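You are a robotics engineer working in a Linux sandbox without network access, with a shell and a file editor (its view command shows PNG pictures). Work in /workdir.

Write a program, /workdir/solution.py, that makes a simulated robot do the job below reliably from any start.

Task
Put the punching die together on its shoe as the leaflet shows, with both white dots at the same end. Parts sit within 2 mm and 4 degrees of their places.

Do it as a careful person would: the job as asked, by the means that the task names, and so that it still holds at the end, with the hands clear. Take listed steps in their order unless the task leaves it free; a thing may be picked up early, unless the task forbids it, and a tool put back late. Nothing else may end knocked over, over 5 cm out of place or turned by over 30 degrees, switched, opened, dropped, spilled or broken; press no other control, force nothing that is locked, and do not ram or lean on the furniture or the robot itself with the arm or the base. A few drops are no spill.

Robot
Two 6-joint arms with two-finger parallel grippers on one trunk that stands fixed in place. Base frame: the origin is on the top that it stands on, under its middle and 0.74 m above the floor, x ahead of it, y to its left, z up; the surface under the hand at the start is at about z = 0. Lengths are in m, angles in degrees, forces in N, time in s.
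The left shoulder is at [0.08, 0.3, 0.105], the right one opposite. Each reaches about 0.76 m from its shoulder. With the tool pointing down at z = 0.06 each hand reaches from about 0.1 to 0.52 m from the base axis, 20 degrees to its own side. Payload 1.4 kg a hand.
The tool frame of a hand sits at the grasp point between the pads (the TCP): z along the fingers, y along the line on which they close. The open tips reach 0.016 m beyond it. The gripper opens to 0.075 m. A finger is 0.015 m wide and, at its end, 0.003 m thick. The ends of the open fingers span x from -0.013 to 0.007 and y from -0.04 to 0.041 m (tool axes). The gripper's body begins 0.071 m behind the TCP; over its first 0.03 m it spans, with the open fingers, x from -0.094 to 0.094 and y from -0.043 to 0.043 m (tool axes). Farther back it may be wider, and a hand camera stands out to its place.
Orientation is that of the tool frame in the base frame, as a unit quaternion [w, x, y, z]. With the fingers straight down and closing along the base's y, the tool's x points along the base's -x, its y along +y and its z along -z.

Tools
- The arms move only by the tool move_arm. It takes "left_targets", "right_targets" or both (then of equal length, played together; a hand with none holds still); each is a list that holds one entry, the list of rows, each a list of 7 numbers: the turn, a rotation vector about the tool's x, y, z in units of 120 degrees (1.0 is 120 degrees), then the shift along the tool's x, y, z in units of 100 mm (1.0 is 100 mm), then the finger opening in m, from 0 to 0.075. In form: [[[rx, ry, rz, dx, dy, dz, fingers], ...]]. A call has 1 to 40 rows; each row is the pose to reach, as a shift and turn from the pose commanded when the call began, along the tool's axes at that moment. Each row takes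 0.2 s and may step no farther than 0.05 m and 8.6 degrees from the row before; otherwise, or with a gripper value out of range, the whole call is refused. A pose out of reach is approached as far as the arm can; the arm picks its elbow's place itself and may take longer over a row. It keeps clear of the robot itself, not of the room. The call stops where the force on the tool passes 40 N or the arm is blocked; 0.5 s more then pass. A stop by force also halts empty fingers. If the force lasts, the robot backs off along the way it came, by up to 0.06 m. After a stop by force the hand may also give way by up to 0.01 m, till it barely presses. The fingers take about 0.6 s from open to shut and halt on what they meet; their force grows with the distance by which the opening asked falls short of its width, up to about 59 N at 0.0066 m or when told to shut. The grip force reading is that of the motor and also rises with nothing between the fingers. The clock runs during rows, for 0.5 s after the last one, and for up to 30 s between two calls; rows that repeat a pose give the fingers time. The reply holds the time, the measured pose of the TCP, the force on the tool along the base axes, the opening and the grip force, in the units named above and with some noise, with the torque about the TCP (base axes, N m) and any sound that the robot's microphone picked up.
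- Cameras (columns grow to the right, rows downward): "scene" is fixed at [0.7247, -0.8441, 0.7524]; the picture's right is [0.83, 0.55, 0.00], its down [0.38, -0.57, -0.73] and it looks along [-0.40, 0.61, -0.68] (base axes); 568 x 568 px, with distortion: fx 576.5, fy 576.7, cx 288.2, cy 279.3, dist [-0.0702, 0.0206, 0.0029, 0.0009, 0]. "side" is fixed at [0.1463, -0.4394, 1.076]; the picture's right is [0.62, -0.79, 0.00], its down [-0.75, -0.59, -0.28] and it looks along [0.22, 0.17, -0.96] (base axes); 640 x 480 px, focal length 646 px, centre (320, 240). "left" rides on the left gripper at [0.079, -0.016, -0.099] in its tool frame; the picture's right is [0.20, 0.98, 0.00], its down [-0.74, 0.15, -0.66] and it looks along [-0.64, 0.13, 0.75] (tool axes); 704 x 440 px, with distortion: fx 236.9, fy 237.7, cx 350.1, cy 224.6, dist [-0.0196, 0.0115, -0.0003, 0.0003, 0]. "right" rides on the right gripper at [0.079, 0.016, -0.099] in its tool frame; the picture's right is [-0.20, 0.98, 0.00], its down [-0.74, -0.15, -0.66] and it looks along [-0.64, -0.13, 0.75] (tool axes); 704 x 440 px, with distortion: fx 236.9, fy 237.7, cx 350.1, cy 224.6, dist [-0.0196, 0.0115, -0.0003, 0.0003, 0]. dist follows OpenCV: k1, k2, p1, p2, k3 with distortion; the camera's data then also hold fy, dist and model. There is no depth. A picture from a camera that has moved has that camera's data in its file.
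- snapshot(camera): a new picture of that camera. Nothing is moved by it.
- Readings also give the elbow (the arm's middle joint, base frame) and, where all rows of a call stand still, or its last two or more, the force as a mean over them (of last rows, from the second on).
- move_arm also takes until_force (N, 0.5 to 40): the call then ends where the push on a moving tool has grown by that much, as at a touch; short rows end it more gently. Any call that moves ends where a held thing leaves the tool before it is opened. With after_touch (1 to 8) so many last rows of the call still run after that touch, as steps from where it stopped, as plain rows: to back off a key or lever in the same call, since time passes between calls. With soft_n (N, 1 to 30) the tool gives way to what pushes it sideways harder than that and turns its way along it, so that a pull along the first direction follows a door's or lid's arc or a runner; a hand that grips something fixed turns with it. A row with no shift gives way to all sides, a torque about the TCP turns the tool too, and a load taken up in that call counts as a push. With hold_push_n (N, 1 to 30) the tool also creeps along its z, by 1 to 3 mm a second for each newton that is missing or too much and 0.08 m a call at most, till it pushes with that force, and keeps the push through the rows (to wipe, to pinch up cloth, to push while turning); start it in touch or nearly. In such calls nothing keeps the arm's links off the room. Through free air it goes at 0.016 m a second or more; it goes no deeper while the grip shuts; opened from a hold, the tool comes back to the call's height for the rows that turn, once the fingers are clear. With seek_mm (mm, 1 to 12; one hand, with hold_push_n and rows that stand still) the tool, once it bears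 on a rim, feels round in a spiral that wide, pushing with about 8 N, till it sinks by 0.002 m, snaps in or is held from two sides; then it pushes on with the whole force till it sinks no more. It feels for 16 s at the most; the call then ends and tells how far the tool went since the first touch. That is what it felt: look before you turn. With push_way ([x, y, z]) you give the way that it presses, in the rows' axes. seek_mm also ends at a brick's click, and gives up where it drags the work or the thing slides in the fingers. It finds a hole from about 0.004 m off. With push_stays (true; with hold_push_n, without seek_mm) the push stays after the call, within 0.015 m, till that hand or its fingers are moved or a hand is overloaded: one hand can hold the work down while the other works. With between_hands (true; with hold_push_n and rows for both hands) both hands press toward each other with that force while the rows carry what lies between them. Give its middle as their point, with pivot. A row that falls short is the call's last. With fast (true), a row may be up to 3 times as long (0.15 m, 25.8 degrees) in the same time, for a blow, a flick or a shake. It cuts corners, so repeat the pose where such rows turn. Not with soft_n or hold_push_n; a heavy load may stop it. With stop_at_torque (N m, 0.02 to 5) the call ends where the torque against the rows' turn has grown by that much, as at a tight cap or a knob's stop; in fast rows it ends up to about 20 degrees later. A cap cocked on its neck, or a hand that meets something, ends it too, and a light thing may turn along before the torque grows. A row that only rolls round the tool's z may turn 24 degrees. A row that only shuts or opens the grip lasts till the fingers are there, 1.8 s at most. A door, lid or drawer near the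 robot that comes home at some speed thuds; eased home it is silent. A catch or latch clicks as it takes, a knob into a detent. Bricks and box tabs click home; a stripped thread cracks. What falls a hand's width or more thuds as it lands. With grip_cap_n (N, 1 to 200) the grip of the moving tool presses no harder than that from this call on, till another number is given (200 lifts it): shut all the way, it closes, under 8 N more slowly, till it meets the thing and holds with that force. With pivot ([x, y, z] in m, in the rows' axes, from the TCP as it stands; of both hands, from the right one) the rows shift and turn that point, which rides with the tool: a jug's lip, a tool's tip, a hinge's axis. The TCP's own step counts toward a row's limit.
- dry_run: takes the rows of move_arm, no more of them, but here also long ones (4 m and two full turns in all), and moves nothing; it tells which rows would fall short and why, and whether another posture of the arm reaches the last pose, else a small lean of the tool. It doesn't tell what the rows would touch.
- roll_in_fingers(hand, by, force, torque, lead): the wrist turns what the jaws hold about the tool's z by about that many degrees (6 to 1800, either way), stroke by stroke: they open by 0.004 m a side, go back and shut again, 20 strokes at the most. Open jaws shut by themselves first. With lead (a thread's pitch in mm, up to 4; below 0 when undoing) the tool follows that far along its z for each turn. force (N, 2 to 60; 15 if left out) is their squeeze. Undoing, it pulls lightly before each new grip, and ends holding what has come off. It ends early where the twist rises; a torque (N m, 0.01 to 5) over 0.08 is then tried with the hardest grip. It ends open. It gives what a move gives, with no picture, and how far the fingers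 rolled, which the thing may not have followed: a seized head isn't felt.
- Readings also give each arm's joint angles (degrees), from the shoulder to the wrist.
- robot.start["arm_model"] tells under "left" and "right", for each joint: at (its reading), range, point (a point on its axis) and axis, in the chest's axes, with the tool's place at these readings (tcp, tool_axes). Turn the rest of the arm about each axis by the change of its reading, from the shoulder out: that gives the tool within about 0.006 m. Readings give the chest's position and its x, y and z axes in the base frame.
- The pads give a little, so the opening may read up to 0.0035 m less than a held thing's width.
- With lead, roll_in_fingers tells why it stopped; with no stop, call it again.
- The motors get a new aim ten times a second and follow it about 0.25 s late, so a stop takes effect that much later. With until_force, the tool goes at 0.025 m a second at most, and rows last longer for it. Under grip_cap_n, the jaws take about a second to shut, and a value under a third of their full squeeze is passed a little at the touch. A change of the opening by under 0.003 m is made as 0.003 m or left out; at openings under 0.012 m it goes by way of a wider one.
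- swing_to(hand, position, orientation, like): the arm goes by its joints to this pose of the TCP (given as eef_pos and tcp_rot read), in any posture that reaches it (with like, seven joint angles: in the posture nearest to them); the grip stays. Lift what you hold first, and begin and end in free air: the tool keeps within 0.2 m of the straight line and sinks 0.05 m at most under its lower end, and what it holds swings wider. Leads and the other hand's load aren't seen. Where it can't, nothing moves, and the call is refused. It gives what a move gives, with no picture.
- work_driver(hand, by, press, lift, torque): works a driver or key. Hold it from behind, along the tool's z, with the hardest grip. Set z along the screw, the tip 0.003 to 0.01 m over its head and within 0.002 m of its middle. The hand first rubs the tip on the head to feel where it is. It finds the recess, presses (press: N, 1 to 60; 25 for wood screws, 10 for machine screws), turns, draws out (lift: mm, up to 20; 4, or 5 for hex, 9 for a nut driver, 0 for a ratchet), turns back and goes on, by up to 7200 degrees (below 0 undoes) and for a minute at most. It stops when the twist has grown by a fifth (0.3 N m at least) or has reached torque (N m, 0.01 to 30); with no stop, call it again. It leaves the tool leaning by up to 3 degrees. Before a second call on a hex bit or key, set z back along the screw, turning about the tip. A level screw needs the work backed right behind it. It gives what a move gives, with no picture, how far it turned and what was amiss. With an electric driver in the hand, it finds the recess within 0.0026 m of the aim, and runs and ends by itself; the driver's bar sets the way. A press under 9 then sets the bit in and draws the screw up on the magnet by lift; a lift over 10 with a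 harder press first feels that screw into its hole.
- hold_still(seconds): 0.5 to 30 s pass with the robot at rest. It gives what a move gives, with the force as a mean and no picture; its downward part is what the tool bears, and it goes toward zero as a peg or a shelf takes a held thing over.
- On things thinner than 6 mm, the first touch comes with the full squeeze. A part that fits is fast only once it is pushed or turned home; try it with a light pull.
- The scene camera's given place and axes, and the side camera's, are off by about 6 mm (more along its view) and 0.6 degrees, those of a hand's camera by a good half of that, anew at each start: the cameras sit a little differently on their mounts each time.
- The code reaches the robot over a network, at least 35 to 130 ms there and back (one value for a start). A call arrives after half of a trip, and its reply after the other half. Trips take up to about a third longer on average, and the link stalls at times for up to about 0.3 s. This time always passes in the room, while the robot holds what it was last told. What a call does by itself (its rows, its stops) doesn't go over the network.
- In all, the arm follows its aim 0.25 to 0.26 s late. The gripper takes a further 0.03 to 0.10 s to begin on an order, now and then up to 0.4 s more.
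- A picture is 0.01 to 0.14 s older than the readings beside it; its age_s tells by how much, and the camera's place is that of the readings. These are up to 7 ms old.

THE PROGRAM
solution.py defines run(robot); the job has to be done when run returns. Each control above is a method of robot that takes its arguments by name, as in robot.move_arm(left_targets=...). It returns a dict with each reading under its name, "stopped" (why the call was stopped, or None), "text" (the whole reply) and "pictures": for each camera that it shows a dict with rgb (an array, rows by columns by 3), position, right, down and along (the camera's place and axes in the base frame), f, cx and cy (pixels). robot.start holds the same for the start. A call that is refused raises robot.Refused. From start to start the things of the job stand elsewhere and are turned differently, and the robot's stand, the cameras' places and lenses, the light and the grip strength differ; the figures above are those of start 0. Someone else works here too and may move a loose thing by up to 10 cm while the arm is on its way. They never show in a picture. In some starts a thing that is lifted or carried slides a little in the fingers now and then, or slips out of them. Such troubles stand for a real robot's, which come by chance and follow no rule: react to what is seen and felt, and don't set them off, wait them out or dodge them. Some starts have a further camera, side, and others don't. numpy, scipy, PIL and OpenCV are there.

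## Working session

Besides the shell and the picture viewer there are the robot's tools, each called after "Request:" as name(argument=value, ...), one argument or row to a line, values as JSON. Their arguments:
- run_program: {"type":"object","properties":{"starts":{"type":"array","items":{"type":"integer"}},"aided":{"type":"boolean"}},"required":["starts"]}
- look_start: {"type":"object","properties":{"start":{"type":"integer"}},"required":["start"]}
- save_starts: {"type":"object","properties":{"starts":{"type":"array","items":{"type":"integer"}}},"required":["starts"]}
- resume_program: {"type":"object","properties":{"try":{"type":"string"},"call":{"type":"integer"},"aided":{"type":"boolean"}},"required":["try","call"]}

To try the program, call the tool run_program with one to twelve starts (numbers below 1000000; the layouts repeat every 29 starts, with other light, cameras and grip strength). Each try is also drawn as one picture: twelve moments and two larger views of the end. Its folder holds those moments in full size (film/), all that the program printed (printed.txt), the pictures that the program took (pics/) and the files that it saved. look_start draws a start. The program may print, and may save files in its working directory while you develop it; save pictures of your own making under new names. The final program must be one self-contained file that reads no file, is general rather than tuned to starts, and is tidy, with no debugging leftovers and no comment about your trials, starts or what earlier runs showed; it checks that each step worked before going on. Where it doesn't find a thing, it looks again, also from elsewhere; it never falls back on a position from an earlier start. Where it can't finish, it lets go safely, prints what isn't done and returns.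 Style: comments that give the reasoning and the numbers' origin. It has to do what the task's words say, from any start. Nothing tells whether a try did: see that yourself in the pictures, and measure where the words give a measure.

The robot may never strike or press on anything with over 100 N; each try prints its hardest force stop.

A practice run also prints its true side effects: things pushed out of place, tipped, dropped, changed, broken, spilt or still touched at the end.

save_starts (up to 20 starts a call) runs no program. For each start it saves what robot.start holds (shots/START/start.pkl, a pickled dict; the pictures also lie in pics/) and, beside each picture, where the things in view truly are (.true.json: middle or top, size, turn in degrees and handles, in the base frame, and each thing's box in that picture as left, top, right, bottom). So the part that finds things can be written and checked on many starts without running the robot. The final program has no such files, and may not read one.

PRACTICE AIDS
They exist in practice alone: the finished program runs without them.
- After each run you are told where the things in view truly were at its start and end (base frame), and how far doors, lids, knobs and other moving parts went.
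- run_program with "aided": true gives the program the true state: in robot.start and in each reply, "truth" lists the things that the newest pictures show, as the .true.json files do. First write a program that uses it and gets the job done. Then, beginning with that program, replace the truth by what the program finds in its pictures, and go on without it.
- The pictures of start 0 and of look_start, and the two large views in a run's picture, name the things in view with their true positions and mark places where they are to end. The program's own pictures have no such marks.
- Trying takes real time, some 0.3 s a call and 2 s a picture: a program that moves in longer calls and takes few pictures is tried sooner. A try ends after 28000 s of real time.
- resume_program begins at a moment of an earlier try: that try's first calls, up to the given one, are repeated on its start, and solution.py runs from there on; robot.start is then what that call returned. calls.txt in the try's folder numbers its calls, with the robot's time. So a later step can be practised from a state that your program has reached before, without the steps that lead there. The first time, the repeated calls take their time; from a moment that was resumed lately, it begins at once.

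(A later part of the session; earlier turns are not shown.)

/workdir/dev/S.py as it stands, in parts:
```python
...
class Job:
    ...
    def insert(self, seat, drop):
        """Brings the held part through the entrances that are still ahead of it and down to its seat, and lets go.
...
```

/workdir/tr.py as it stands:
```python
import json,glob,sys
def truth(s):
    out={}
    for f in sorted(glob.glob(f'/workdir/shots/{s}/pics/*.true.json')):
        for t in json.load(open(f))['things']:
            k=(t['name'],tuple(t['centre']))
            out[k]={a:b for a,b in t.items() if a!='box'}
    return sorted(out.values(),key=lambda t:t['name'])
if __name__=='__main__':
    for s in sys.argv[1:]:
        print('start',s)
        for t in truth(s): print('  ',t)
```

```bash
cd /workdir && cat src/80_job.py | sed -n 1,340p
```

```text
# ---------------------------------------------------------------------------
# The job.
# ---------------------------------------------------------------------------

# Postures of the right arm from which its camera sees its half of the bench; the turned wrists are for the calibration.
SURVEY = np.array([(0, -20, 110, 80, 0, 0), (65, -15, 82, 81, 0, 0), (80, -19, 95, 83, -30, 75), (45, -19, 95, 83, -30, 75),
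                   (5, -19, 95, 83, -30, 75), (10, -19, 95, 83, 30, -75), (50, -19, 95, 83, 30, -75),
                   (35, -15, 82, 81, 0, 0), (5, -15, 82, 81, 0, 0), (-25, -15, 82, 81, 0, 0)]) * DEG
BENCH_LOW, BENCH_HIGH = (-0.1, -0.75), (0.9, 0.75)
PARTS = [step[0] for step in STEPS]
# The edge support of a thing that is where it is thought to be is mostly over CLEAR. Of nothing it is about 0.1,
# and of the same thing in another posture it can be anything in between.
THERE, CLEAR = 0.23, 0.42
SPARE_ROUNDS = 36  # carries and fresh tries beyond one for each part
# The buttons are push fits. At these openings both fingertips stand on their tops.
TAMPING = {SMALL_BUTTON: 11 * MM, LARGE_BUTTON: 17 * MM}


class Missing(Trouble):
    def __init__(self, thing):
        super().__init__(f"the {thing.kind.name} is not where it was")
        self.thing = thing


def level(pose, z):
    return standing(*pose[:2, 3], yaw_of(pose), z)


def holds(arm, kind):
    """The pads give, so a part reads up to 3.5 mm thinner than it is."""
    return -4.5 < arm.width / MM - GRIPS[kind][0] < 2


def confirm(thing, support):
    """A weak match will do only once the thing has been looked for from other sides and found there again."""
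    if support < (THERE if thing.doubted else CLEAR):
        raise Missing(thing)


class Job:
    def __init__(self, robot):
        self.robot = robot
        self.arms = [Arm(robot, hand) for hand in SIDE]
        self.calibration = Calibration(self.arms)
        self.bench = Bench(self.arms)
        self.shoe, self.seats = None, []
        self.arm = self.arms[0]  # the one at work
        self.lost = []  # things that have to be looked for
        self.bumps = 0  # how often an arm was stopped on what should have been a free way
        self.carry = None  # the carry that may be taken up again with what is in the fingers
        self.way_out = None  # while its fingers are among the parts, the pose to which it can go straight back

    # Seeing

    def snapshot(self, arm):
        return Picture(arm, self.robot.snapshot(camera=arm.hand)["pictures"][arm.hand])

    def look(self):
        """A picture whose pose is tied to all earlier ones by the grain that they share."""
        picture = self.snapshot(self.arm)
        self.calibration.add(picture, 0.02, 5)
        self.calibration.solve((4, 1.5, 0.6, 0.6))
        if self.arm.held:
            self.arm.held.pose = picture.tool @ self.arm.in_hand
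        trace("look", self, picture)
        return picture

    def survey(self):
        for arm in self.arms:
            arm.follow([SURVEY[0]])
        for arm in self.arms:
            s, pictures = SIDE[arm.hand], []
            for posture in SURVEY:
                arm.follow([posture * [s, 1, 1, 1, s, s]], rest=3)
                pictures.append(self.snapshot(arm))
                self.calibration.add(pictures[-1], 0.08)
            self.calibration.tips += [(pictures[0],) + tip for tip in fingertip_pixels(pictures)]
        self.calibration.solve((20, 10, 5, 2, 1, 0.6, 0.6, 0.6))
        self.calibration.pin()
        sweep = Sweep(list(self.calibration.pictures), BENCH_LOW, BENCH_HIGH)
        for _ in range(2):  # a thing that another one half hides is made out once that other one is known
            self.bench.things += sweep.find(self.unseen(), self.bench.things)
        self.bench.map_clutter(sweep)
        trace("survey", self)

    def unseen(self):
        wanted = collections.Counter([LEAFLET, SHOE, RACK] + PARTS)
        return list((wanted - collections.Counter(thing.kind for thing in self.bench.things)).elements())

    def take_stock(self):
        """Whatever was hidden from the survey is looked for at once, or the arms might knock it over."""
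        for kind in self.unseen():
            if kind not in (LEAFLET, RACK):
                tallest = max(self.bench.things, key=lambda thing: (thing.kind is PILLAR, thing.kind.height))
                self.search(kind, tallest.middle[:2], 0.13)
        self.shoe = next(thing for thing in self.bench.things if thing.kind is SHOE)
        self.seats = [Seat(self.shoe, *step) for step in STEPS]

    def views_of(self, spot, height):
        """Pictures of the bench round a spot from both sides, with hand and load kept over that height."""
        arm = self.arm
        base = arm_base(arm.hand)[:2]
        heading, radius = np.arctan2(*(spot - base)[::-1]), np.clip(norm(spot - base) - 0.07, 0.2, 0.52)
        pictures = []
        for side in (-1, 1):
            turn = heading + side * 0.06 / radius
            place = base + radius * np.array([np.cos(turn), np.sin(turn)])
            tools = [tool_pose([*place, z], heading - side * 15 * DEG, pitch * DEG) for z in (0.12, 0.16, 0.2, 0.25) for pitch in (10, 25, 35)]
            postures = np.array([q for q in arm.joints_at(np.array(tools)) if within_range(q)] + [np.r_[turn, FOLDED[1:]]])
            centres, radii = robot_balls(arm, postures, OPEN, arm.held is not None)
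            good = ((centres[..., 2] - radii).min(-1) > height) & (self.bench.room(arm, postures, OPEN, arm.held is not None) > 0.015)
            if good.any():
                self.travel(arm.pose_at(postures[good.argmax()]))
                if not arm.held and arm.opening < OPEN:
                    arm.set_opening(OPEN)
                pictures.append(self.look())
        return pictures

    def lodged_things(self, kind, pictures):
        """Things of that kind which the pictures may show on the way down to an empty seat, each with its score."""
        for seat in self.seats:
            if seat.kind is kind and not seat.thing:
                thing = Thing(kind, seat.pose)
                views = clear_views(pictures, thing, self.bench.things, 3)
                for picture in views:
                    thing = Thing(kind, self.along_guide(seat, thing, picture)[1])
                    fit = Fit([thing], views, spread_of(0.7, 1, 0 if kind.round else 0.2, 1), self.bench.things, reaches=(2.5, 1.5))
                    thing.pose = fit.move @ thing.pose
                    if seat.has_entered(thing):
                        yield score_of(fit, 0.6 if fit.support > CLEAR else 0.25), thing

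    def search(self, kind, spot, height, ruled_out=()):
        """Looks for a thing round the likeliest spot, and then all over the bench."""
        spots = np.array(list(itertools.product((0.22, 0.45), np.linspace(-0.55, 0.55, 6))))
        spots = [spot] + sorted(spots, key=lambda other: norm(other - spot))
        others = self.bench.things + [thing for thing in self.bench.fixed if thing.kind is not WALL]
        pictures, best, visited = [], (0, None), []
        while spots and best[0] < 1.5 * SURE:
            spot = spots.pop(0)
            visited.append(spot)
            if not self.arm.held:
                self.arm = min(self.arms, key=lambda arm: norm(spot - arm_base(arm.hand)[:2]) - 0.1 * (arm is self.arm))
            pictures = pictures[-4:] + self.views_of(spot, height)
            reach = 0.2 + kind.radius
            found = [*Sweep(pictures, spot - reach, spot + reach).anyhow(kind, others), *self.lodged_things(kind, pictures)]
            trace("search", kind, spot, found)
            for score, thing in found:
                within_reach = min(norm(thing.middle - arm_base(arm.hand)) for arm in self.arms) < 0.8
                if score > best[0] and within_reach and all(norm(thing.middle - place) > 0.01 for place in ruled_out):
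                    best = score, thing
            # A doubtful find is looked at from close by before the search goes on.
            if best[0] > 0.75 * SURE and norm(np.array(visited) - best[1].middle[:2]).min() > 0.04:
                spots.insert(0, best[1].middle[:2])
        if best[0] < SURE:
            raise Hopeless(f"the {kind.name} cannot be found")
        self.bench.things.append(best[1])
        return best[1]

    def find_again(self, thing):
        """Finds a thing that has been moved or has fallen. What has been fitted to the shoe moves with it."""
        group = self.assembly if thing is self.shoe else [thing]
        self.bench.things = [other for other in self.bench.things if other not in group]
        height = max(part.kind.height + part.pose[2, 3] for part in group) if thing is self.shoe else thing.kind.height
        found = self.search(thing.kind, thing.middle[:2], height + 0.03, [thing.middle] * (thing.doubted > 2))
        thing.doubted = thing.doubted + 1 if norm(found.middle - thing.middle) < 0.01 else 0
        move = found.pose @ inverse(thing.pose)
        self.bench.things[-1:] = group
        for part in group:
            part.pose = move @ part.pose

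    @property
    def assembly(self):
        return [self.shoe] + [seat.thing for seat in self.seats if seat.thing]

    def loose(self, kind):
        return [thing for thing in self.bench.things if thing.kind is kind and thing not in self.assembly]

    @staticmethod
    def correct(picture, error):
        arm = picture.arm
        picture.pose, arm.local = error @ picture.pose, error @ arm.local
        if arm.held:
            arm.held.pose = error @ arm.held.pose

    def measure_loose(self, thing, picture, gripped=False):
        """What seems to lift a thing is the camera's error, which is larger in a view too flat to show the grain."""
        height, yaw = 0.7 if picture.own.any() else 3, 3 * thing.directed
        if gripped:
            thing.pose = shift(-apply(inverse(picture.tool), thing.middle)[1] * picture.tool[:3, 1] * [1, 1, 0]) @ thing.pose
        fit = Fit([thing], [picture], spread_of(4, height, yaw), self.bench.things, thing.ground, search=14)
        if gripped:  # the jaws have centred it and hardly moved it otherwise, unless the picture clearly says so
            near = Fit([thing], [picture], spread_of(1, height, yaw), self.bench.things, thing.ground)
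            fit = fit if fit.evidence > near.evidence + 8 else near
        trace("fit", "loose", thing, fit)
        confirm(thing, fit.support)
        error = shift(-fit.x[5] * UP)
        thing.pose = error @ fit.move @ thing.pose
        self.correct(picture, error)

    def measure_assembly(self, picture, search=0):
        """The shoe lies flat on the bench, so what seems to lift or tilt it is the camera's error as well."""
        things = self.assembly
        fit = Fit(things, [picture], spread_of(3 if search else 1, 0.5, 1, 0.12), self.bench.things, search=search)
        trace("fit", "assembly", self.shoe, fit)
        if fit.support < THERE:
            raise Missing(self.shoe)
        shoe = level(fit.move @ self.shoe.pose, 0)
        self.correct(picture, shoe @ inverse(fit.move @ self.shoe.pose))
        move = shoe @ inverse(self.shoe.pose)
        for thing in things:
            thing.pose = move @ thing.pose

    def measure_held(self, picture, before_push=None):
        """The pads fix a part across the jaws; it can only slide and swing between them.

        A push may swing it a little, which is followed from the picture before that push. Otherwise
        it is looked for afresh. Steel mirrors what is round it, so some of its edges are faint and a wrong
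        pose may fit a few points better: the less likely a move, the more points it has to win by.
        """
        arm, thing, tool = picture.arm, picture.arm.held, picture.tool
        others = [other for other in self.bench.things if other is not thing]
        anchor = standing(*apply(tool, PAD)[:2], np.arctan2(-tool[0, 1], tool[1, 1]), apply(tool, PAD)[2])
        if before_push and thing.kind.round:
            spread = [0, 2 * DEG, 0, 0.1 * MM, 0, 0.1 * MM]
            fit = Fit([thing], [picture], spread, others, anchor, reaches=(2, 1.5), earlier=before_push)
            trace("fit", "swung", thing, fit)
            if fit.support > 0.55:  # it is 0.6 and more where the edges could be followed
                thing.pose = fit.move @ thing.pose
                arm.in_hand = inverse(tool) @ thing.pose
                return
        sight = unit((apply(inverse(anchor), apply(thing.pose, thing.kind.height * UP))
                     - apply(inverse(anchor), picture.eye)) * [1, 0, 1])
        slides = (np.arange(-10, 11, 2.5)[:, None, None] * sight
                  + np.arange(-10, 10.1, 0.5)[:, None] * np.cross(sight, [0, 1, 0])).reshape(-1, 3) * MM
        slides, swings = shift(slides[norm(slides) < 10 * MM]), spin(1, np.arange(-14, 14.1, 0.5) * DEG)
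        drops = shift(np.outer(np.arange(-over_fingertips(thing.kind), 10 * MM, 0.4 * MM), UP))
        yaw, tried = 0 if thing.kind.round else 0.7 * DEG, []
        # The margin, the moves, and what they leave open: swing (degrees), forward and up (mm).
        for margin, moves, (swing, forward, up) in (
                (0, np.eye(4)[None], (0.3, 0.4, 0.5)), (12 if before_push else 4, drops, (0.3, 0.7, 2)),
                (12, slides, (0.5, 2, 2)), (10 if before_push else 14, swings, (1, 0.5, 0.5)),
                (22, slides[:, None] @ swings[::2], (0.5, 2, 2))):
            pose = best_move(thing, (anchor @ moves @ inverse(anchor)).reshape(-1, 4, 4), picture, others)
            spread = [0.3 * DEG, swing * DEG, yaw, forward * MM, 0.2 * MM, up * MM]
            fit = Fit([Thing(thing.kind, pose)], [picture], spread, others, anchor, reaches=(2.5, 1.5))
            tried.append((fit.evidence - margin, fit.move @ pose, fit))
        best = max(tried, key=lambda one: one[0])
        trace("inhand", thing, anchor, tried, best)
        thing.pose, arm.in_hand = best[1], inverse(tool) @ best[1]

    def guide_of(self, seat, kind):
        """The seat of the fitted part that has this entrance, if that part has any play on the shoe."""
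        return next((other for other in self.seats if other.kind is kind and kind is not PILLAR and other.thing), None)

    def measure_all(self, seat, guide, search=0, pushed=False):
        earlier, picture = self.calibration.pictures[-1], self.look()
        self.measure_held(picture, earlier if pushed else None)
        self.measure_assembly(picture, search)
        owner = self.guide_of(seat, guide)
        if owner:
            fit = Fit([owner.thing], [picture], spread_of(0.4, 0.1, 0 if guide.round else 0.2), self.bench.things, reaches=(2.5, 1.5))
            trace("fit", "guide", owner.thing, fit)
            if guide.round and fit.support < THERE and fit.count > 30:
                raise Missing(owner.thing)
            owner.thing.pose = fit.move @ owner.thing.pose

    def in_line(self, seat, guide, height):
        """The part's pose with its foot at that height, in line with the part that guides it."""
        owner = self.guide_of(seat, guide)
        pose = shift((height - seat.floor) * UP) @ seat.pose
        return level(owner.thing.pose @ inverse(owner.pose) @ pose if owner else pose, height)

    def along_guide(self, seat, thing, picture):
        """The edge support and the pose of the best fit between the seat and its entrance."""
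        spread = spread_of(0.6 if thing.kind in PUNCHES else 0.3, 3, 0 if thing.kind.round else 0.2, 0.5)
        poses = [self.in_line(seat, seat.guide, z) for z in np.arange(seat.floor, seat.entry + 4 * MM, 4 * MM)]
        best = best_fit(thing, poses[:1], picture, spread, self.bench.things)
        if best[0] > 1.4 * CLEAR:
            return best
        best = best_fit(thing, poses, picture, spread, self.bench.things)
        if thing.kind.squat and seat.guide is not PILLAR:  # it may lean on the entrance's rim
            on_rim = [self.in_line(seat, seat.guide, seat.entry - 1.5 * MM)]
            leaning = best_fit(thing, on_rim, picture, spread_of(1, 1.5, 0, 5), self.bench.things, reaches=(6, 4, 2.5, 1.5))
            if leaning[0] > best[0] + 0.12:
                return leaning
        return best

    def measure_seated(self, seat, thing):
        """Finds the part at its seat or over it. Springs and punches stand loose, so they are checked on as well."""
        picture = self.look()
        self.measure_assembly(picture)
        support, pose = self.along_guide(seat, thing, picture)
        trace("note", "proud", round((pose[2, 3] - seat.floor) / MM, 1), "lean", round(lean_of(pose) / DEG, 1), "support", round(support, 2))
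        entered = seat.has_entered(Thing(thing.kind, pose))
        if entered and support > THERE:
            thing.pose = pose
        for other in self.assembly:
            if other.kind.round and other.pose[2, 3] > 30 * MM and not other.doubted and thing.kind is not TOP_PLATE:
                fit = Fit([other], [picture], spread_of(0.7, 0.5, 0, 1), self.bench.things, reaches=(2.5, 1.5))
                trace("fit", "earlier", other, fit)
                if fit.count > 30 and fit.support < THERE:
                    self.lost.append(other)
        confirm(thing, support * entered)

    # Moving

    def park(self, arm):
        if abs(arm.q - arm.parked).max() > 4 * DEG:
            arm.follow(self.bench.way_to(arm, arm.parked))

    def travel(self, tool):
        for other in self.arms:
            if other is not self.arm:
                self.park(other)
        goal = self.arm.reach(tool)
        way = self.bench.way_to(self.arm, goal)
        try:
            self.arm.follow(way, rest=4)
        except Trouble as error:
            if "left the tool" not in str(error):
                self.bumps += 1
                if self.bumps > 3:
                    raise Hopeless(f"the arms keep meeting something that they cannot see ({error})") from error
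            raise
        trace("travel", self.arm, goal)

    def back_out(self, step=0.008):
        if self.way_out is not None:
            self.arm.glide(self.way_out, step, partly=True)
            self.way_out = None

    def hover_over(self, thing, carry, opening):
        self.arm = carry.arm
        self.arm.opening = opening
        self.travel(hovering(thing.pose @ carry.taken, thing.kind))
        self.measure_loose(thing, self.look())
        self.way_out = hovering(thing.pose @ carry.taken, thing.kind)

    def reach_for(self, thing, grasp):
        """From the way out, brings the open fingers down round a thing."""
```

```bash
cd /workdir && cat src/80_job.py | sed -n 341,660p
```

```text
        arm, tool = self.arm, thing.pose @ grasp
        away = (self.way_out - tool)[:3, 3]
        arm.come_down(shift(0.7 * away) @ tool, 0.3 * away[2])
        arm.glide(shift(unit(away) * 5 * MM) @ tool, 0.008)
        arm.glide(tool, 0.003, free=False)

    def close_on(self, thing, grasp):
        self.reach_for(thing, grasp)
        self.arm.set_opening(0)
        trace("note", f"width {self.arm.width / MM:.1f} of {GRIPS[thing.kind][0]:.1f}")
        if not holds(self.arm, thing.kind):
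            raise Missing(thing)

    def take(self, thing, carry):
        arm, kind = carry.arm, thing.kind
        self.hover_over(thing, carry, GRIPS[kind][0] * MM + TAKE_ROOM)
        self.close_on(thing, carry.taken)
        picture = self.look()
        thing.doubted = 1  # the fingers have felt it, so a weak match will do
        self.measure_loose(thing, picture, gripped=True)
        if kind is PILLAR:
            self.way_out = shift(OUT_OF_RACK * UP) @ thing.pose @ carry.taken
        thing.pose, thing.doubted = thing.pose @ carry.taken @ inverse(carry.left), 0
        arm.held, arm.in_hand, self.carry = thing, inverse(picture.tool) @ thing.pose, carry
        trace("held", arm, carry)
        self.back_out(0.006)

    def drag(self, thing, drag):
        arm, planned = drag.arm, thing.pose
        self.hover_over(thing, drag, drag.opening)
        self.reach_for(thing, drag.taken)
        if thing.kind.round:
            # A stretched arm places its fingers poorly, and a hard pinch beside the middle would shoot the part away.
            thing.doubted = max(thing.doubted, 1)
            self.measure_loose(thing, self.look())
            arm.glide(thing.pose @ drag.taken, 0.002, free=False)
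            arm.set_opening(0, squeeze=15)
        else:
            # Leaning fingers would climb a plate's edge, so they are kept down on the bench.
            arm.glide(shift(-3 * MM * UP) @ thing.pose @ drag.taken, 0.002, free=False)
            arm.press(PAD, 6)
            arm.set_opening(0)
        trace("note", f"width {arm.width / MM:.1f} of {GRIPS[thing.kind][0]:.1f}")
        trace("look", self, self.snapshot(arm))
        self.lost.append(thing)  # it may turn in so loose a grasp
        if arm.width / MM > GRIPS[thing.kind][0] - 8:
            tools = drag.moves @ planned @ drag.taken
            arm.follow(arm.reach(tools), 0.01, free=False)
            thing.pose, self.way_out = drag.moves[-1] @ planned, hovering(tools[-1], thing.kind)
        arm.set_opening(drag.opening)
        self.back_out()

    def let_go(self):
        arm, kind = self.arm, self.arm.held.kind
        arm.held = self.carry = None
        arm.set_opening(GRIPS[kind][0] * MM + RELEASE_ROOM)
        self.back_out()

    def lower(self, pose, step):
        """Lowers the held thing toward a pose; gives how far the readings stay over it."""
        self.arm.glide(pose @ inverse(self.arm.in_hand), step, free=False)
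        return self.arm.held.pose[2, 3] - pose[2, 3]

    def set_down(self, spot):
        arm, thing = self.arm, self.arm.held
        hover = hovering(spot @ inverse(arm.in_hand), thing.kind)
        self.travel(hover)
        self.measure_held(self.look())
        self.way_out = hover
        arm.come_down(shift(5 * MM * UP) @ spot @ inverse(arm.in_hand))
        self.lower(shift(-2 * MM * UP) @ spot, 1.5 * MM)
        arm.relax()
        thing.pose = level(thing.pose, 0)
        self.let_go()

    def push_in(self, pose, depth):
        """Lowers the held part from over an entrance; gives the offset at which it met it, and how deep it got.

        A blocked wrist gives way sideways, which would swing a slender part between the pads. So that goes by
        short steps, and no farther once it is off its way by more than the 2 mm of a free move.
        """
        thing, misses = self.arm.held, []
        for z in np.linspace(1.5 * MM, depth, 5 if thing.kind.slender else 2):
            self.lower(shift(-z * UP) @ pose, 0.7 * MM)
            misses.append((thing.pose - pose)[:3, 3] + z * UP)
            if thing.kind.slender and norm(misses[-1]) > 2.6 * MM and z - misses[-1][2] < 3.3 * MM:
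                break
        trace("note", "aside", round(norm((misses[-1] - misses[0])[:2]) / MM, 1))
        return misses[0][:2], z - misses[-1][2]

    def find_way_in(self, seat, entry, guide):
        """Tries the held part at an entrance; gives whether it went in.

        The wrist is too soft to slide a part that bears on a rim, so each try begins over it. A blocked
        try rules out the offsets within the chamfer's width of it, and the likeliest one left is next.
        """
        arm, thing, first_hold = self.arm, self.arm.held, self.arm.in_hand
        narrow = guide is not seat.guide  # a punch's hole in the stripper plate, which one try in three finds
        chamfer = (0.65 if narrow else 1) * MM
        offsets = np.moveaxis(np.indices((55, 55)) - 27, 0, -1) * 0.15 * chamfer
        # Pictures tell only half as much along the line of sight as across it.
        sight = unit((arm.pose[:3, :3] @ (PAD - arm.mount[:3, 3]))[:2])
        unlikely = (norm(offsets) / (0.5 * MM)) ** 2 - 0.75 * (offsets @ sight / (0.5 * MM)) ** 2
        belief = np.exp(-unlikely / 2) + 0.05 * np.exp(-unlikely / 12)
        for attempt in range(18 if narrow else 12):
            offset = offsets.reshape(-1, 2)[cv2.GaussianBlur(belief, (0, 0), 5).argmax()]
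            arm.come_down(shift(*offset) @ self.in_line(seat, guide, entry + 5 * MM) @ inverse(arm.in_hand))
            self.measure_all(seat, guide, pushed=attempt > 0)
            if lean_of(inverse(first_hold) @ arm.in_hand) > 10 * DEG:  # the plan has no room for the hand to make up for that
                return False
            self.way_out = self.in_line(seat, seat.guide, seat.hover) @ inverse(arm.in_hand)
            target = shift(*offset) @ self.in_line(seat, guide, entry)
            for _ in range(3):
                arm.come_down(shift(3.5 * MM * UP) @ target @ inverse(arm.in_hand))
                if norm((thing.pose - target)[:2, 3]) < 1.4 * MM:
                    break
            miss, depth = self.push_in(target, min(7 * MM, entry - seat.floor + 1.5 * MM))
            trace("note", "try", attempt, "offset", offset / MM, "tried", (offset + miss) / MM, "deep", round(depth / MM, 1))
            # Against a rim the readings still sink by 2 mm as the links bend; in doubt, a picture tells.
            if depth > 5 * MM and thing.kind.round:
                return True
            if thing.kind not in PUNCHES:
                self.measure_all(seat, guide, pushed=True)
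                trace("note", "depth", (entry - apply(thing.pose, seat.feet)[:, 2]) / MM, "off", (apply(thing.pose, seat.feet) - apply(self.in_line(seat, guide, entry), seat.feet))[:, :2].ravel() / MM)
                if self.is_through(seat, entry):
                    return True
            belief *= 1 - 0.9 * np.exp(-(norm(offsets - offset - miss) / chamfer) ** 4)
        return False

    def is_through(self, seat, entry):
        """Whether the held part's foot is past an entrance's chamfer, or nearly half way down a shallow recess."""
        return apply(self.arm.held.pose, seat.feet)[:, 2].max() < entry - min(1.8 * MM, 0.4 * (entry - seat.floor))

    def slide(self, seat, guide, height):
        """Lowers the held part along its guides; gives whether it got to that height without binding."""
        start = self.arm.held.pose[2, 3]
        heights = np.linspace(start, min(height, start), 2 + int(max(start - height, 0) / 0.015))[1:]
        return all(self.lower(self.in_line(seat, guide, z), 3 * MM) < 5 * MM for z in heights)

    def insert(self, seat, drop):
        """Brings the held part through the entrances that are still ahead of it and down to its seat, and lets go.

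        A part that will not go in is taken out again: let go on a rim, it might topple.
        """
        arm, thing = self.arm, self.arm.held
        for entry, guide in seat.entrances:
            first = guide is seat.guide
            if not first and thing.pose[2, 3] > entry + 12 * MM and not self.slide(seat, seat.guide, entry + 11 * MM):
                raise Trouble(f"the {thing.kind.name} binds")
            if not (first and self.is_through(seat, entry - MM)) and not self.find_way_in(seat, entry, guide):
                raise Trouble(f"the {thing.kind.name} does not go in")
        if thing.kind in TAMPING:
            arm.press_home(arm.in_hand[:3, 3], seat.floor)
        elif thing.kind is PILLAR:
            self.slide(seat, guide, seat.floor - 1.5 * MM)
            arm.relax()
            self.measure_all(seat, guide, pushed=True)
            trace("note", "pillar", (thing.pose - seat.pose)[:3, 3] / MM, round(lean_of(thing.pose) / DEG, 1))
            if not (seat.has_entered(thing) and self.is_through(seat, entry - 4 * MM)):
                raise Trouble("the pillar is not in its hole")
            if thing.pose[2, 3] > seat.floor + 3 * MM:
                arm.press_home(arm.in_hand[:3, 3], seat.floor)
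        else:
            for _ in range(3):
                if self.slide(seat, guide, seat.floor + drop - 1.5 * MM):
                    break
                self.lower(self.in_line(seat, guide, thing.pose[2, 3] + 5 * MM), 2 * MM)
                self.measure_all(seat, guide, pushed=True)
            arm.relax()
        self.let_go()

    def tamp(self, seat, thing, carry):
        """Presses on a part that stands proud with the fingertips' lower corners."""
        arm = self.arm
        tool = level(thing.pose, 0) @ carry.left
        corner = max(FINGER[[0, 2]] * [1, 0, 1], key=lambda point: -apply(tool, point)[2])
        tool = shift(apply(thing.pose, thing.kind.height * UP) - apply(tool, corner)) @ tool
        arm.set_opening(TAMPING[thing.kind])
        arm.come_down(shift(4 * MM * UP) @ tool)
        arm.glide(shift(-3 * MM * UP) @ tool, 0.002, free=False)
        arm.press_home(corner, seat.floor + thing.kind.height)
        arm.glide(shift(15 * MM * UP) @ tool, 0.006)
        arm.set_opening(GRIPS[thing.kind][0] * MM + TAKE_ROOM)

    def fit(self, seat, carry):
        arm, thing = self.arm, self.arm.held
        self.travel(level(seat.pose, seat.hover) @ inverse(arm.in_hand))
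        self.measure_all(seat, seat.guide, 12)
        self.way_out = self.in_line(seat, seat.guide, seat.hover) @ inverse(arm.in_hand)
        self.insert(seat, carry.drop)
        self.is_home(seat, thing)

    def is_home(self, seat, thing):
        self.measure_seated(seat, thing)
        if seat.is_filled_by(thing):
            seat.thing, thing.doubted = thing, 0
            if seat.floor < 30 * MM:  # the shoe itself locates it, better than a picture does
                thing.pose = seat.pose
        return seat.thing is thing

    def help_down(self, seat, thing):
        """A part that has stopped short of its seat is pressed down, or taken and fitted again."""
        carry = self.bench.fitting(thing, seat)[0]
        if not np.isfinite(carry.cost):  # later parts are in the way, so the pictures of the search have to do
            if not seat.is_filled_by(thing):
                raise Hopeless(f"the {thing.kind.name} is not home and cannot be reached")
            seat.thing = thing
            return
        arm = self.arm = carry.arm
        arm.opening = GRIPS[thing.kind][0] * MM + RELEASE_ROOM
        over = self.in_line(seat, seat.guide, max(seat.hover, thing.pose[2, 3] + over_fingertips(thing.kind) + 10 * MM)) @ carry.left
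        self.travel(over)
        if self.is_home(seat, thing):
            return
        seat.helped += 1
        if seat.helped > 6:
            raise Hopeless(f"the {thing.kind.name} stays {(thing.pose[2, 3] - seat.floor) / MM:.0f} mm over its seat")
        self.way_out = over
        if thing.kind in TAMPING and thing.pose[2, 3] < seat.entry - 2.5 * MM:
            self.tamp(seat, thing, carry)
            self.back_out()
        else:
            self.close_on(thing, carry.left)
            arm.held, arm.in_hand, self.carry = thing, inverse(arm.pose) @ thing.pose, carry
            self.measure_all(seat, seat.guide)
            self.insert(seat, carry.drop)
        self.is_home(seat, thing)

    def fill(self, seat):
        """One carry toward filling the seat, or another one for the same kind of part."""
        if self.arm.held:
            # After a mishap a part is put down and taken afresh, unless it was the shoe that had been moved.
            carry, self.carry = self.carry, None
            if carry and carry.spot is None and self.arm.held.kind is seat.kind and self.bench.still_fits(carry, seat):
                return self.fit(seat, carry)
            return self.set_down(self.bench.spot_for(self.arm))
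        things = self.loose(seat.kind)
        for thing, other in itertools.product(things, self.seats):
            if other.kind is thing.kind and not other.thing and other.has_entered(thing):
                return self.help_down(other, thing)
        carry, thing = self.bench.choose(things, seat)
        trace("plan", seat, thing, carry)
        if not np.isfinite(carry.cost):
            raise Hopeless(f"there is no way to bring the {thing.kind.name} to its place")
        if isinstance(carry, Drag):
            return self.drag(thing, carry)
        self.take(thing, carry)
        return self.fit(seat, carry) if carry.spot is None else self.set_down(carry.spot)

    def recover(self, trouble):
        """Gets the hand clear, and notes what has to be looked for."""
        arm = self.arm
        if not isinstance(trouble, Missing):
            self.carry = None
        elif trouble.thing not in self.lost:
            self.lost.append(trouble.thing)
        if arm.held:
            arm.set_opening(0)
            if not holds(arm, arm.held.kind):
                self.lost.append(arm.held)
                arm.held = None
        if not arm.held and arm.opening == 0:
            arm.set_opening(arm.width + TAKE_ROOM)
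        self.back_out()

    def work(self):
        trouble = None
        for _ in range(len(STEPS) + SPARE_ROUNDS):
            try:
                if trouble:
                    self.recover(trouble)
                    trouble = None
                if not self.bench.things:
                    self.survey()
                if not self.seats:
                    self.take_stock()
                for seat in self.seats:
                    # A punch falls with its spring.
                    fallen = seat.kind in PUNCHES and not self.guide_of(seat, seat.guide)
                    if fallen and seat.thing and seat.thing not in self.lost:
                        self.lost.insert(0, seat.thing)
                    if seat.thing in self.lost:
                        seat.thing = None
                while self.lost:
                    self.find_again(self.lost[-1])
                    self.lost.pop()
                seat = next((seat for seat in self.seats if not seat.thing), None)
                if seat is None:
                    return
                trace("checkpoint", self)
                self.fill(seat)
            except Trouble as error:
                trace("trouble", self, error)
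                trouble = error
        raise Hopeless(f"too much went wrong; last of all, {trouble}")

    def leave(self):
        """Puts down what is still held and takes both hands away."""
        for _ in range(4):
            try:
                self.recover(None)
                if self.arm.held:
                    self.set_down(self.bench.spot_for(self.arm))
                for arm in self.arms:
                    self.park(arm)
                return
            except (Trouble, Hopeless) as error:
                print("While leaving:", error)


def run(robot):
    job = Job(robot)
    try:
        job.work()
    except Hopeless as reason:
        print(f"Not done: {reason}.")
        print("Still to be fitted:", ", ".join(seat.kind.name for seat in job.seats if not seat.thing) or "all parts")
    finally:
        job.leave()
```

```bash
cd /workdir && cat dev/cfg.json && python3 - <<'E'
import sys
sys.path.insert(0,'/workdir'); sys.path.insert(0,'/workdir/dev')
from tr import truth
for t in truth(124%29):
    if t['name']=='leaflet': print(t)
E
ls runs | tail -12; cat dev/hook.py
```

```text
{"truth":0,"resume":"/workdir/runs/none/cp000.pkl","until":99,"test":""}
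023_start305
023_start306
024_start324
024_start326
024_start330
024_start332
024_start333
024_start334
024_start339
024_start340
024_start341
024_start344
import sys,os,time,json,traceback;sys.path.insert(0,'/workdir/dev')
import store
np.set_printoptions(precision=2,suppress=True,linewidth=200)
class Spy:
    def __init__(s,r): s.r,s.n,s.start,s.Refused,s.last,s.truth=r,0,r.start,r.Refused,r.start,None
    def __getattr__(s,k):
        def f(**a):
            out=getattr(s.r,k)(**a);s.n+=1
            if 'truth' in out: s.truth=out['truth']
            if k=='snapshot' and 'SURVEY' not in SEEN: [SEEN.setdefault((t['name'],tuple(t['centre']),t['tilt']),1) for t in s.truth or []]
            if k!='snapshot': s.last=out
            if out.get('stopped'): say('STOPPED',out['stopped'],'|',out['text'][:300])
            return out
        return f
def say(*a): print(SPY.n,*a,file=LOG,flush=True)
def fm(v,u=1,p=1): return '['+' '.join('%.*f'%(p,x/u) for x in np.ravel(v))+']'
STEERS=[]
SEEN={}
def show_truth():
    for t in SPY.truth or []:
        k=(t['name'],tuple(t['centre']),t['tilt'])
        if k not in SEEN:
            if SEEN.get('started'): say('   truth',t['name'],t['centre'],t['yaw'],'tilt',t['tilt'],t['foot_top_z'])
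            SEEN[k]=1
    if SPY.truth: SEEN['started']=1
def trace(what,*a):
    if what in('steer','down'):
        arm,pose,free=a;point=arm.in_hand[:3,3] if arm.held else PAD;e=apply(arm.pose,point)-apply(pose,point);h=unit(apply(pose,point)[:2]-arm_base(arm.hand)[:2])
        say(' down ' if what=='down' else ' glide' if free else ' push ','z%.1f'%(apply(pose,point)[2]/MM),'rtz',fm([e[:2]@h,e[1]*h[0]-e[0]*h[1],e[2]],MM),'turn',fm(untwist(arm.pose@inverse(pose))[:3],DEG),'eq',fm(arm.q-arm.goal,DEG,1),'Fz %.0f'%SPY.last[arm.hand+'_wrist_force'][2])
        STEERS.append((what,arm.hand,arm.goal.copy(),arm.q.copy(),arm.aim.copy(),arm.way.copy(),free,arm.held and arm.held.kind.name,SPY.n))
    elif what=='travel':
        arm,goal=a;say(' travel',arm.hand,fm(goal,DEG,0),'err',fm((arm.pose-arm.pose_at(goal))[:3,3],MM),'bias',fm(arm.bias,DEG))
        STEERS.append((what,arm.hand,arm.goal.copy(),arm.q.copy(),arm.aim.copy(),arm.way.copy(),True,arm.held and arm.held.kind.name,SPY.n))
    elif what=='press':
        arm,point,force=a;say(' press %d'%force,'z%.1f'%((apply(arm.pose,point)[2]+force*FLEX)/MM),'F',fm(SPY.last.get(arm.hand+'_mean force',SPY.last[arm.hand+'_wrist_force']),1,0),'lag',fm(arm.aim-arm.q-arm.bias,DEG))
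    elif what=='trouble':
        job,e=a;say('TROUBLE',e,'| width %.1f'%(job.arm.width/MM),'tool',fm(job.arm.pose[:3,3],MM,0))
        trace('look',job,job.snapshot(job.arm));show_truth()
    elif what=='survey':
        SEEN['SURVEY']=SEEN['started']=1;job=a[0];say('SURVEY',len(job.bench.things),'missing',[k.name for k in set(PARTS+[SHOE,RACK,LEAFLET]) if sum(t.kind is k for t in job.bench.things)<max(1,PARTS.count(k))],'errors',*[fm(x.errors[:6],DEG) for x in job.arms])
    elif what=='look':
        job,p=a;C=job.calibration;n=len(C.pictures)-1
        say(' look','grain',len(getattr(p,'grain',[])),'links',sum(len(l) for l in C.links if n in l[0,:2]),'own',fm(p.own[:3],DEG,2),fm(p.own[3:],MM))
        keep=job.calibration;job.calibration=None;sw=job.bench.sweep;job.bench.sweep=None;tc=job.bench.__dict__.pop('to_clutter',None)
        store.dump((job,p,SPY.truth),'look%03d.pkl'%SPY.n,globals(),SPY);job.calibration=keep;job.bench.sweep=sw;job.bench.to_clutter=tc
    elif what=='fit':
        w,t,f=a;say('  fit',w,t.kind.name,'sup %.2f n %d'%(f.support,f.count),'x',fm(f.x[:3],DEG),fm(f.x[3:6],MM),'%.2f'%f.x[6],'doubt',fm(f.doubt[:3],DEG,2),fm(f.doubt[3:6],MM,2))
    elif what=='inhand':
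        t,an,tried,best=a;i=[x is best for x in tried].index(True);d=untwist(inverse(an)@best[1]@inverse(t.pose)@an)
        say('  note slid' if i else '  inhand',i,t.kind.name,fm(d[:3],DEG),fm(d[3:],MM),'ev',fm([x[0] for x in tried],1,0),'sup %.2f n %d'%(best[2].support,best[2].count))
    elif what=='held':
        arm,c=a;d=untwist(inverse(c.left)@inverse(arm.in_hand));say('  held off (tool axes)',fm(d[:3],DEG),fm(d[3:],MM))
    elif what=='search':
        k,spot,found=a;say('  note search',k.name,fm(spot,1,2),*['%.2f%s%s'%(s,'L' if t.fallen else 'U',fm(t.middle,MM,0)) for s,t in sorted(found,key=lambda x:-x[0])[:3]],'t %.0f'%(time.time()-T0))
    elif what=='plan' and isinstance(a[2],Drag):
        seat,t,c=a
        if c.arm: T=t.pose@c.taken;say('PLAN relay drag',t.kind.name,fm(t.middle[:2],1,3),c.arm.hand,'cost %.1f pitch %.0f roll %.0f skew %.0f'%(c.cost,np.arccos(-T[2,2])/DEG,np.arcsin(T[2,1])/DEG,np.arcsin(c.taken[0,1])/DEG*(not t.kind.round)),fm((c.moves[-1]@t.pose-t.pose)[:2,3],MM,0),'turn %.0f'%(untwist(c.moves[-1])[2]/DEG)) if c.moves is not None else 0
    elif what=='plan':
        seat,t,c=a;say('PLAN',t.kind.name,round(seat.x/MM),'at',fm(t.pose[:2,3],1,3),c.arm.hand,'cost %.1f'%c.cost,'pitch %.0f'%(PITCHES[c.index[1]]/DEG),'drop %.0f'%(c.drop/MM),'' if c.spot is None else 'relay '+fm(c.spot[:2,3],1,2),'t %.0f'%(time.time()-T0))
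    elif what=='checkpoint':
        store.dump(a[0],'cp%03d.pkl'%SPY.n,globals(),SPY);say('CHECKPOINT')
        show_truth()
        if sum(s.thing is not None for s in a[0].seats)>=CFG.get('until',99): raise KeyboardInterrupt
    else: say(' ',what,*a)
def run(robot):
    global SPY,LOG,T0,CFG
    SPY=Spy(robot);LOG=open('trace.txt','w');T0=time.time();CFG=json.load(open('/workdir/dev/cfg.json'))
    try:
        if robot.start.get('time_s',1)>0:
            job=store.load(CFG['resume'],globals(),SPY);SPY.n=int(CFG['resume'][-7:-4])
            SEEN['SURVEY']=1;job.__dict__.setdefault('lost',[]);old=job.seats;job.seats=[Seat(job.shoe,*s) for s in STEPS]
            for s,o in zip(job.seats,old): s.thing=o.thing
            for t in job.bench.things: t.__dict__.setdefault('doubted',0)
        else: job=Job(SPY)
        if CFG.get('test'): globals()[CFG['test']](job)
        else: job.work();job.leave()
    except KeyboardInterrupt: pass
    except Hopeless as e: print('Not done:',e);say('TROUBLE hopeless',e);job.leave()
    except Exception: print(traceback.format_exc()[-400:]);say(traceback.format_exc())
    import pickle;pickle.dump(STEERS,open('steers.pkl','wb'))
    print('calls',SPY.n,'real',round(time.time()-T0))
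```

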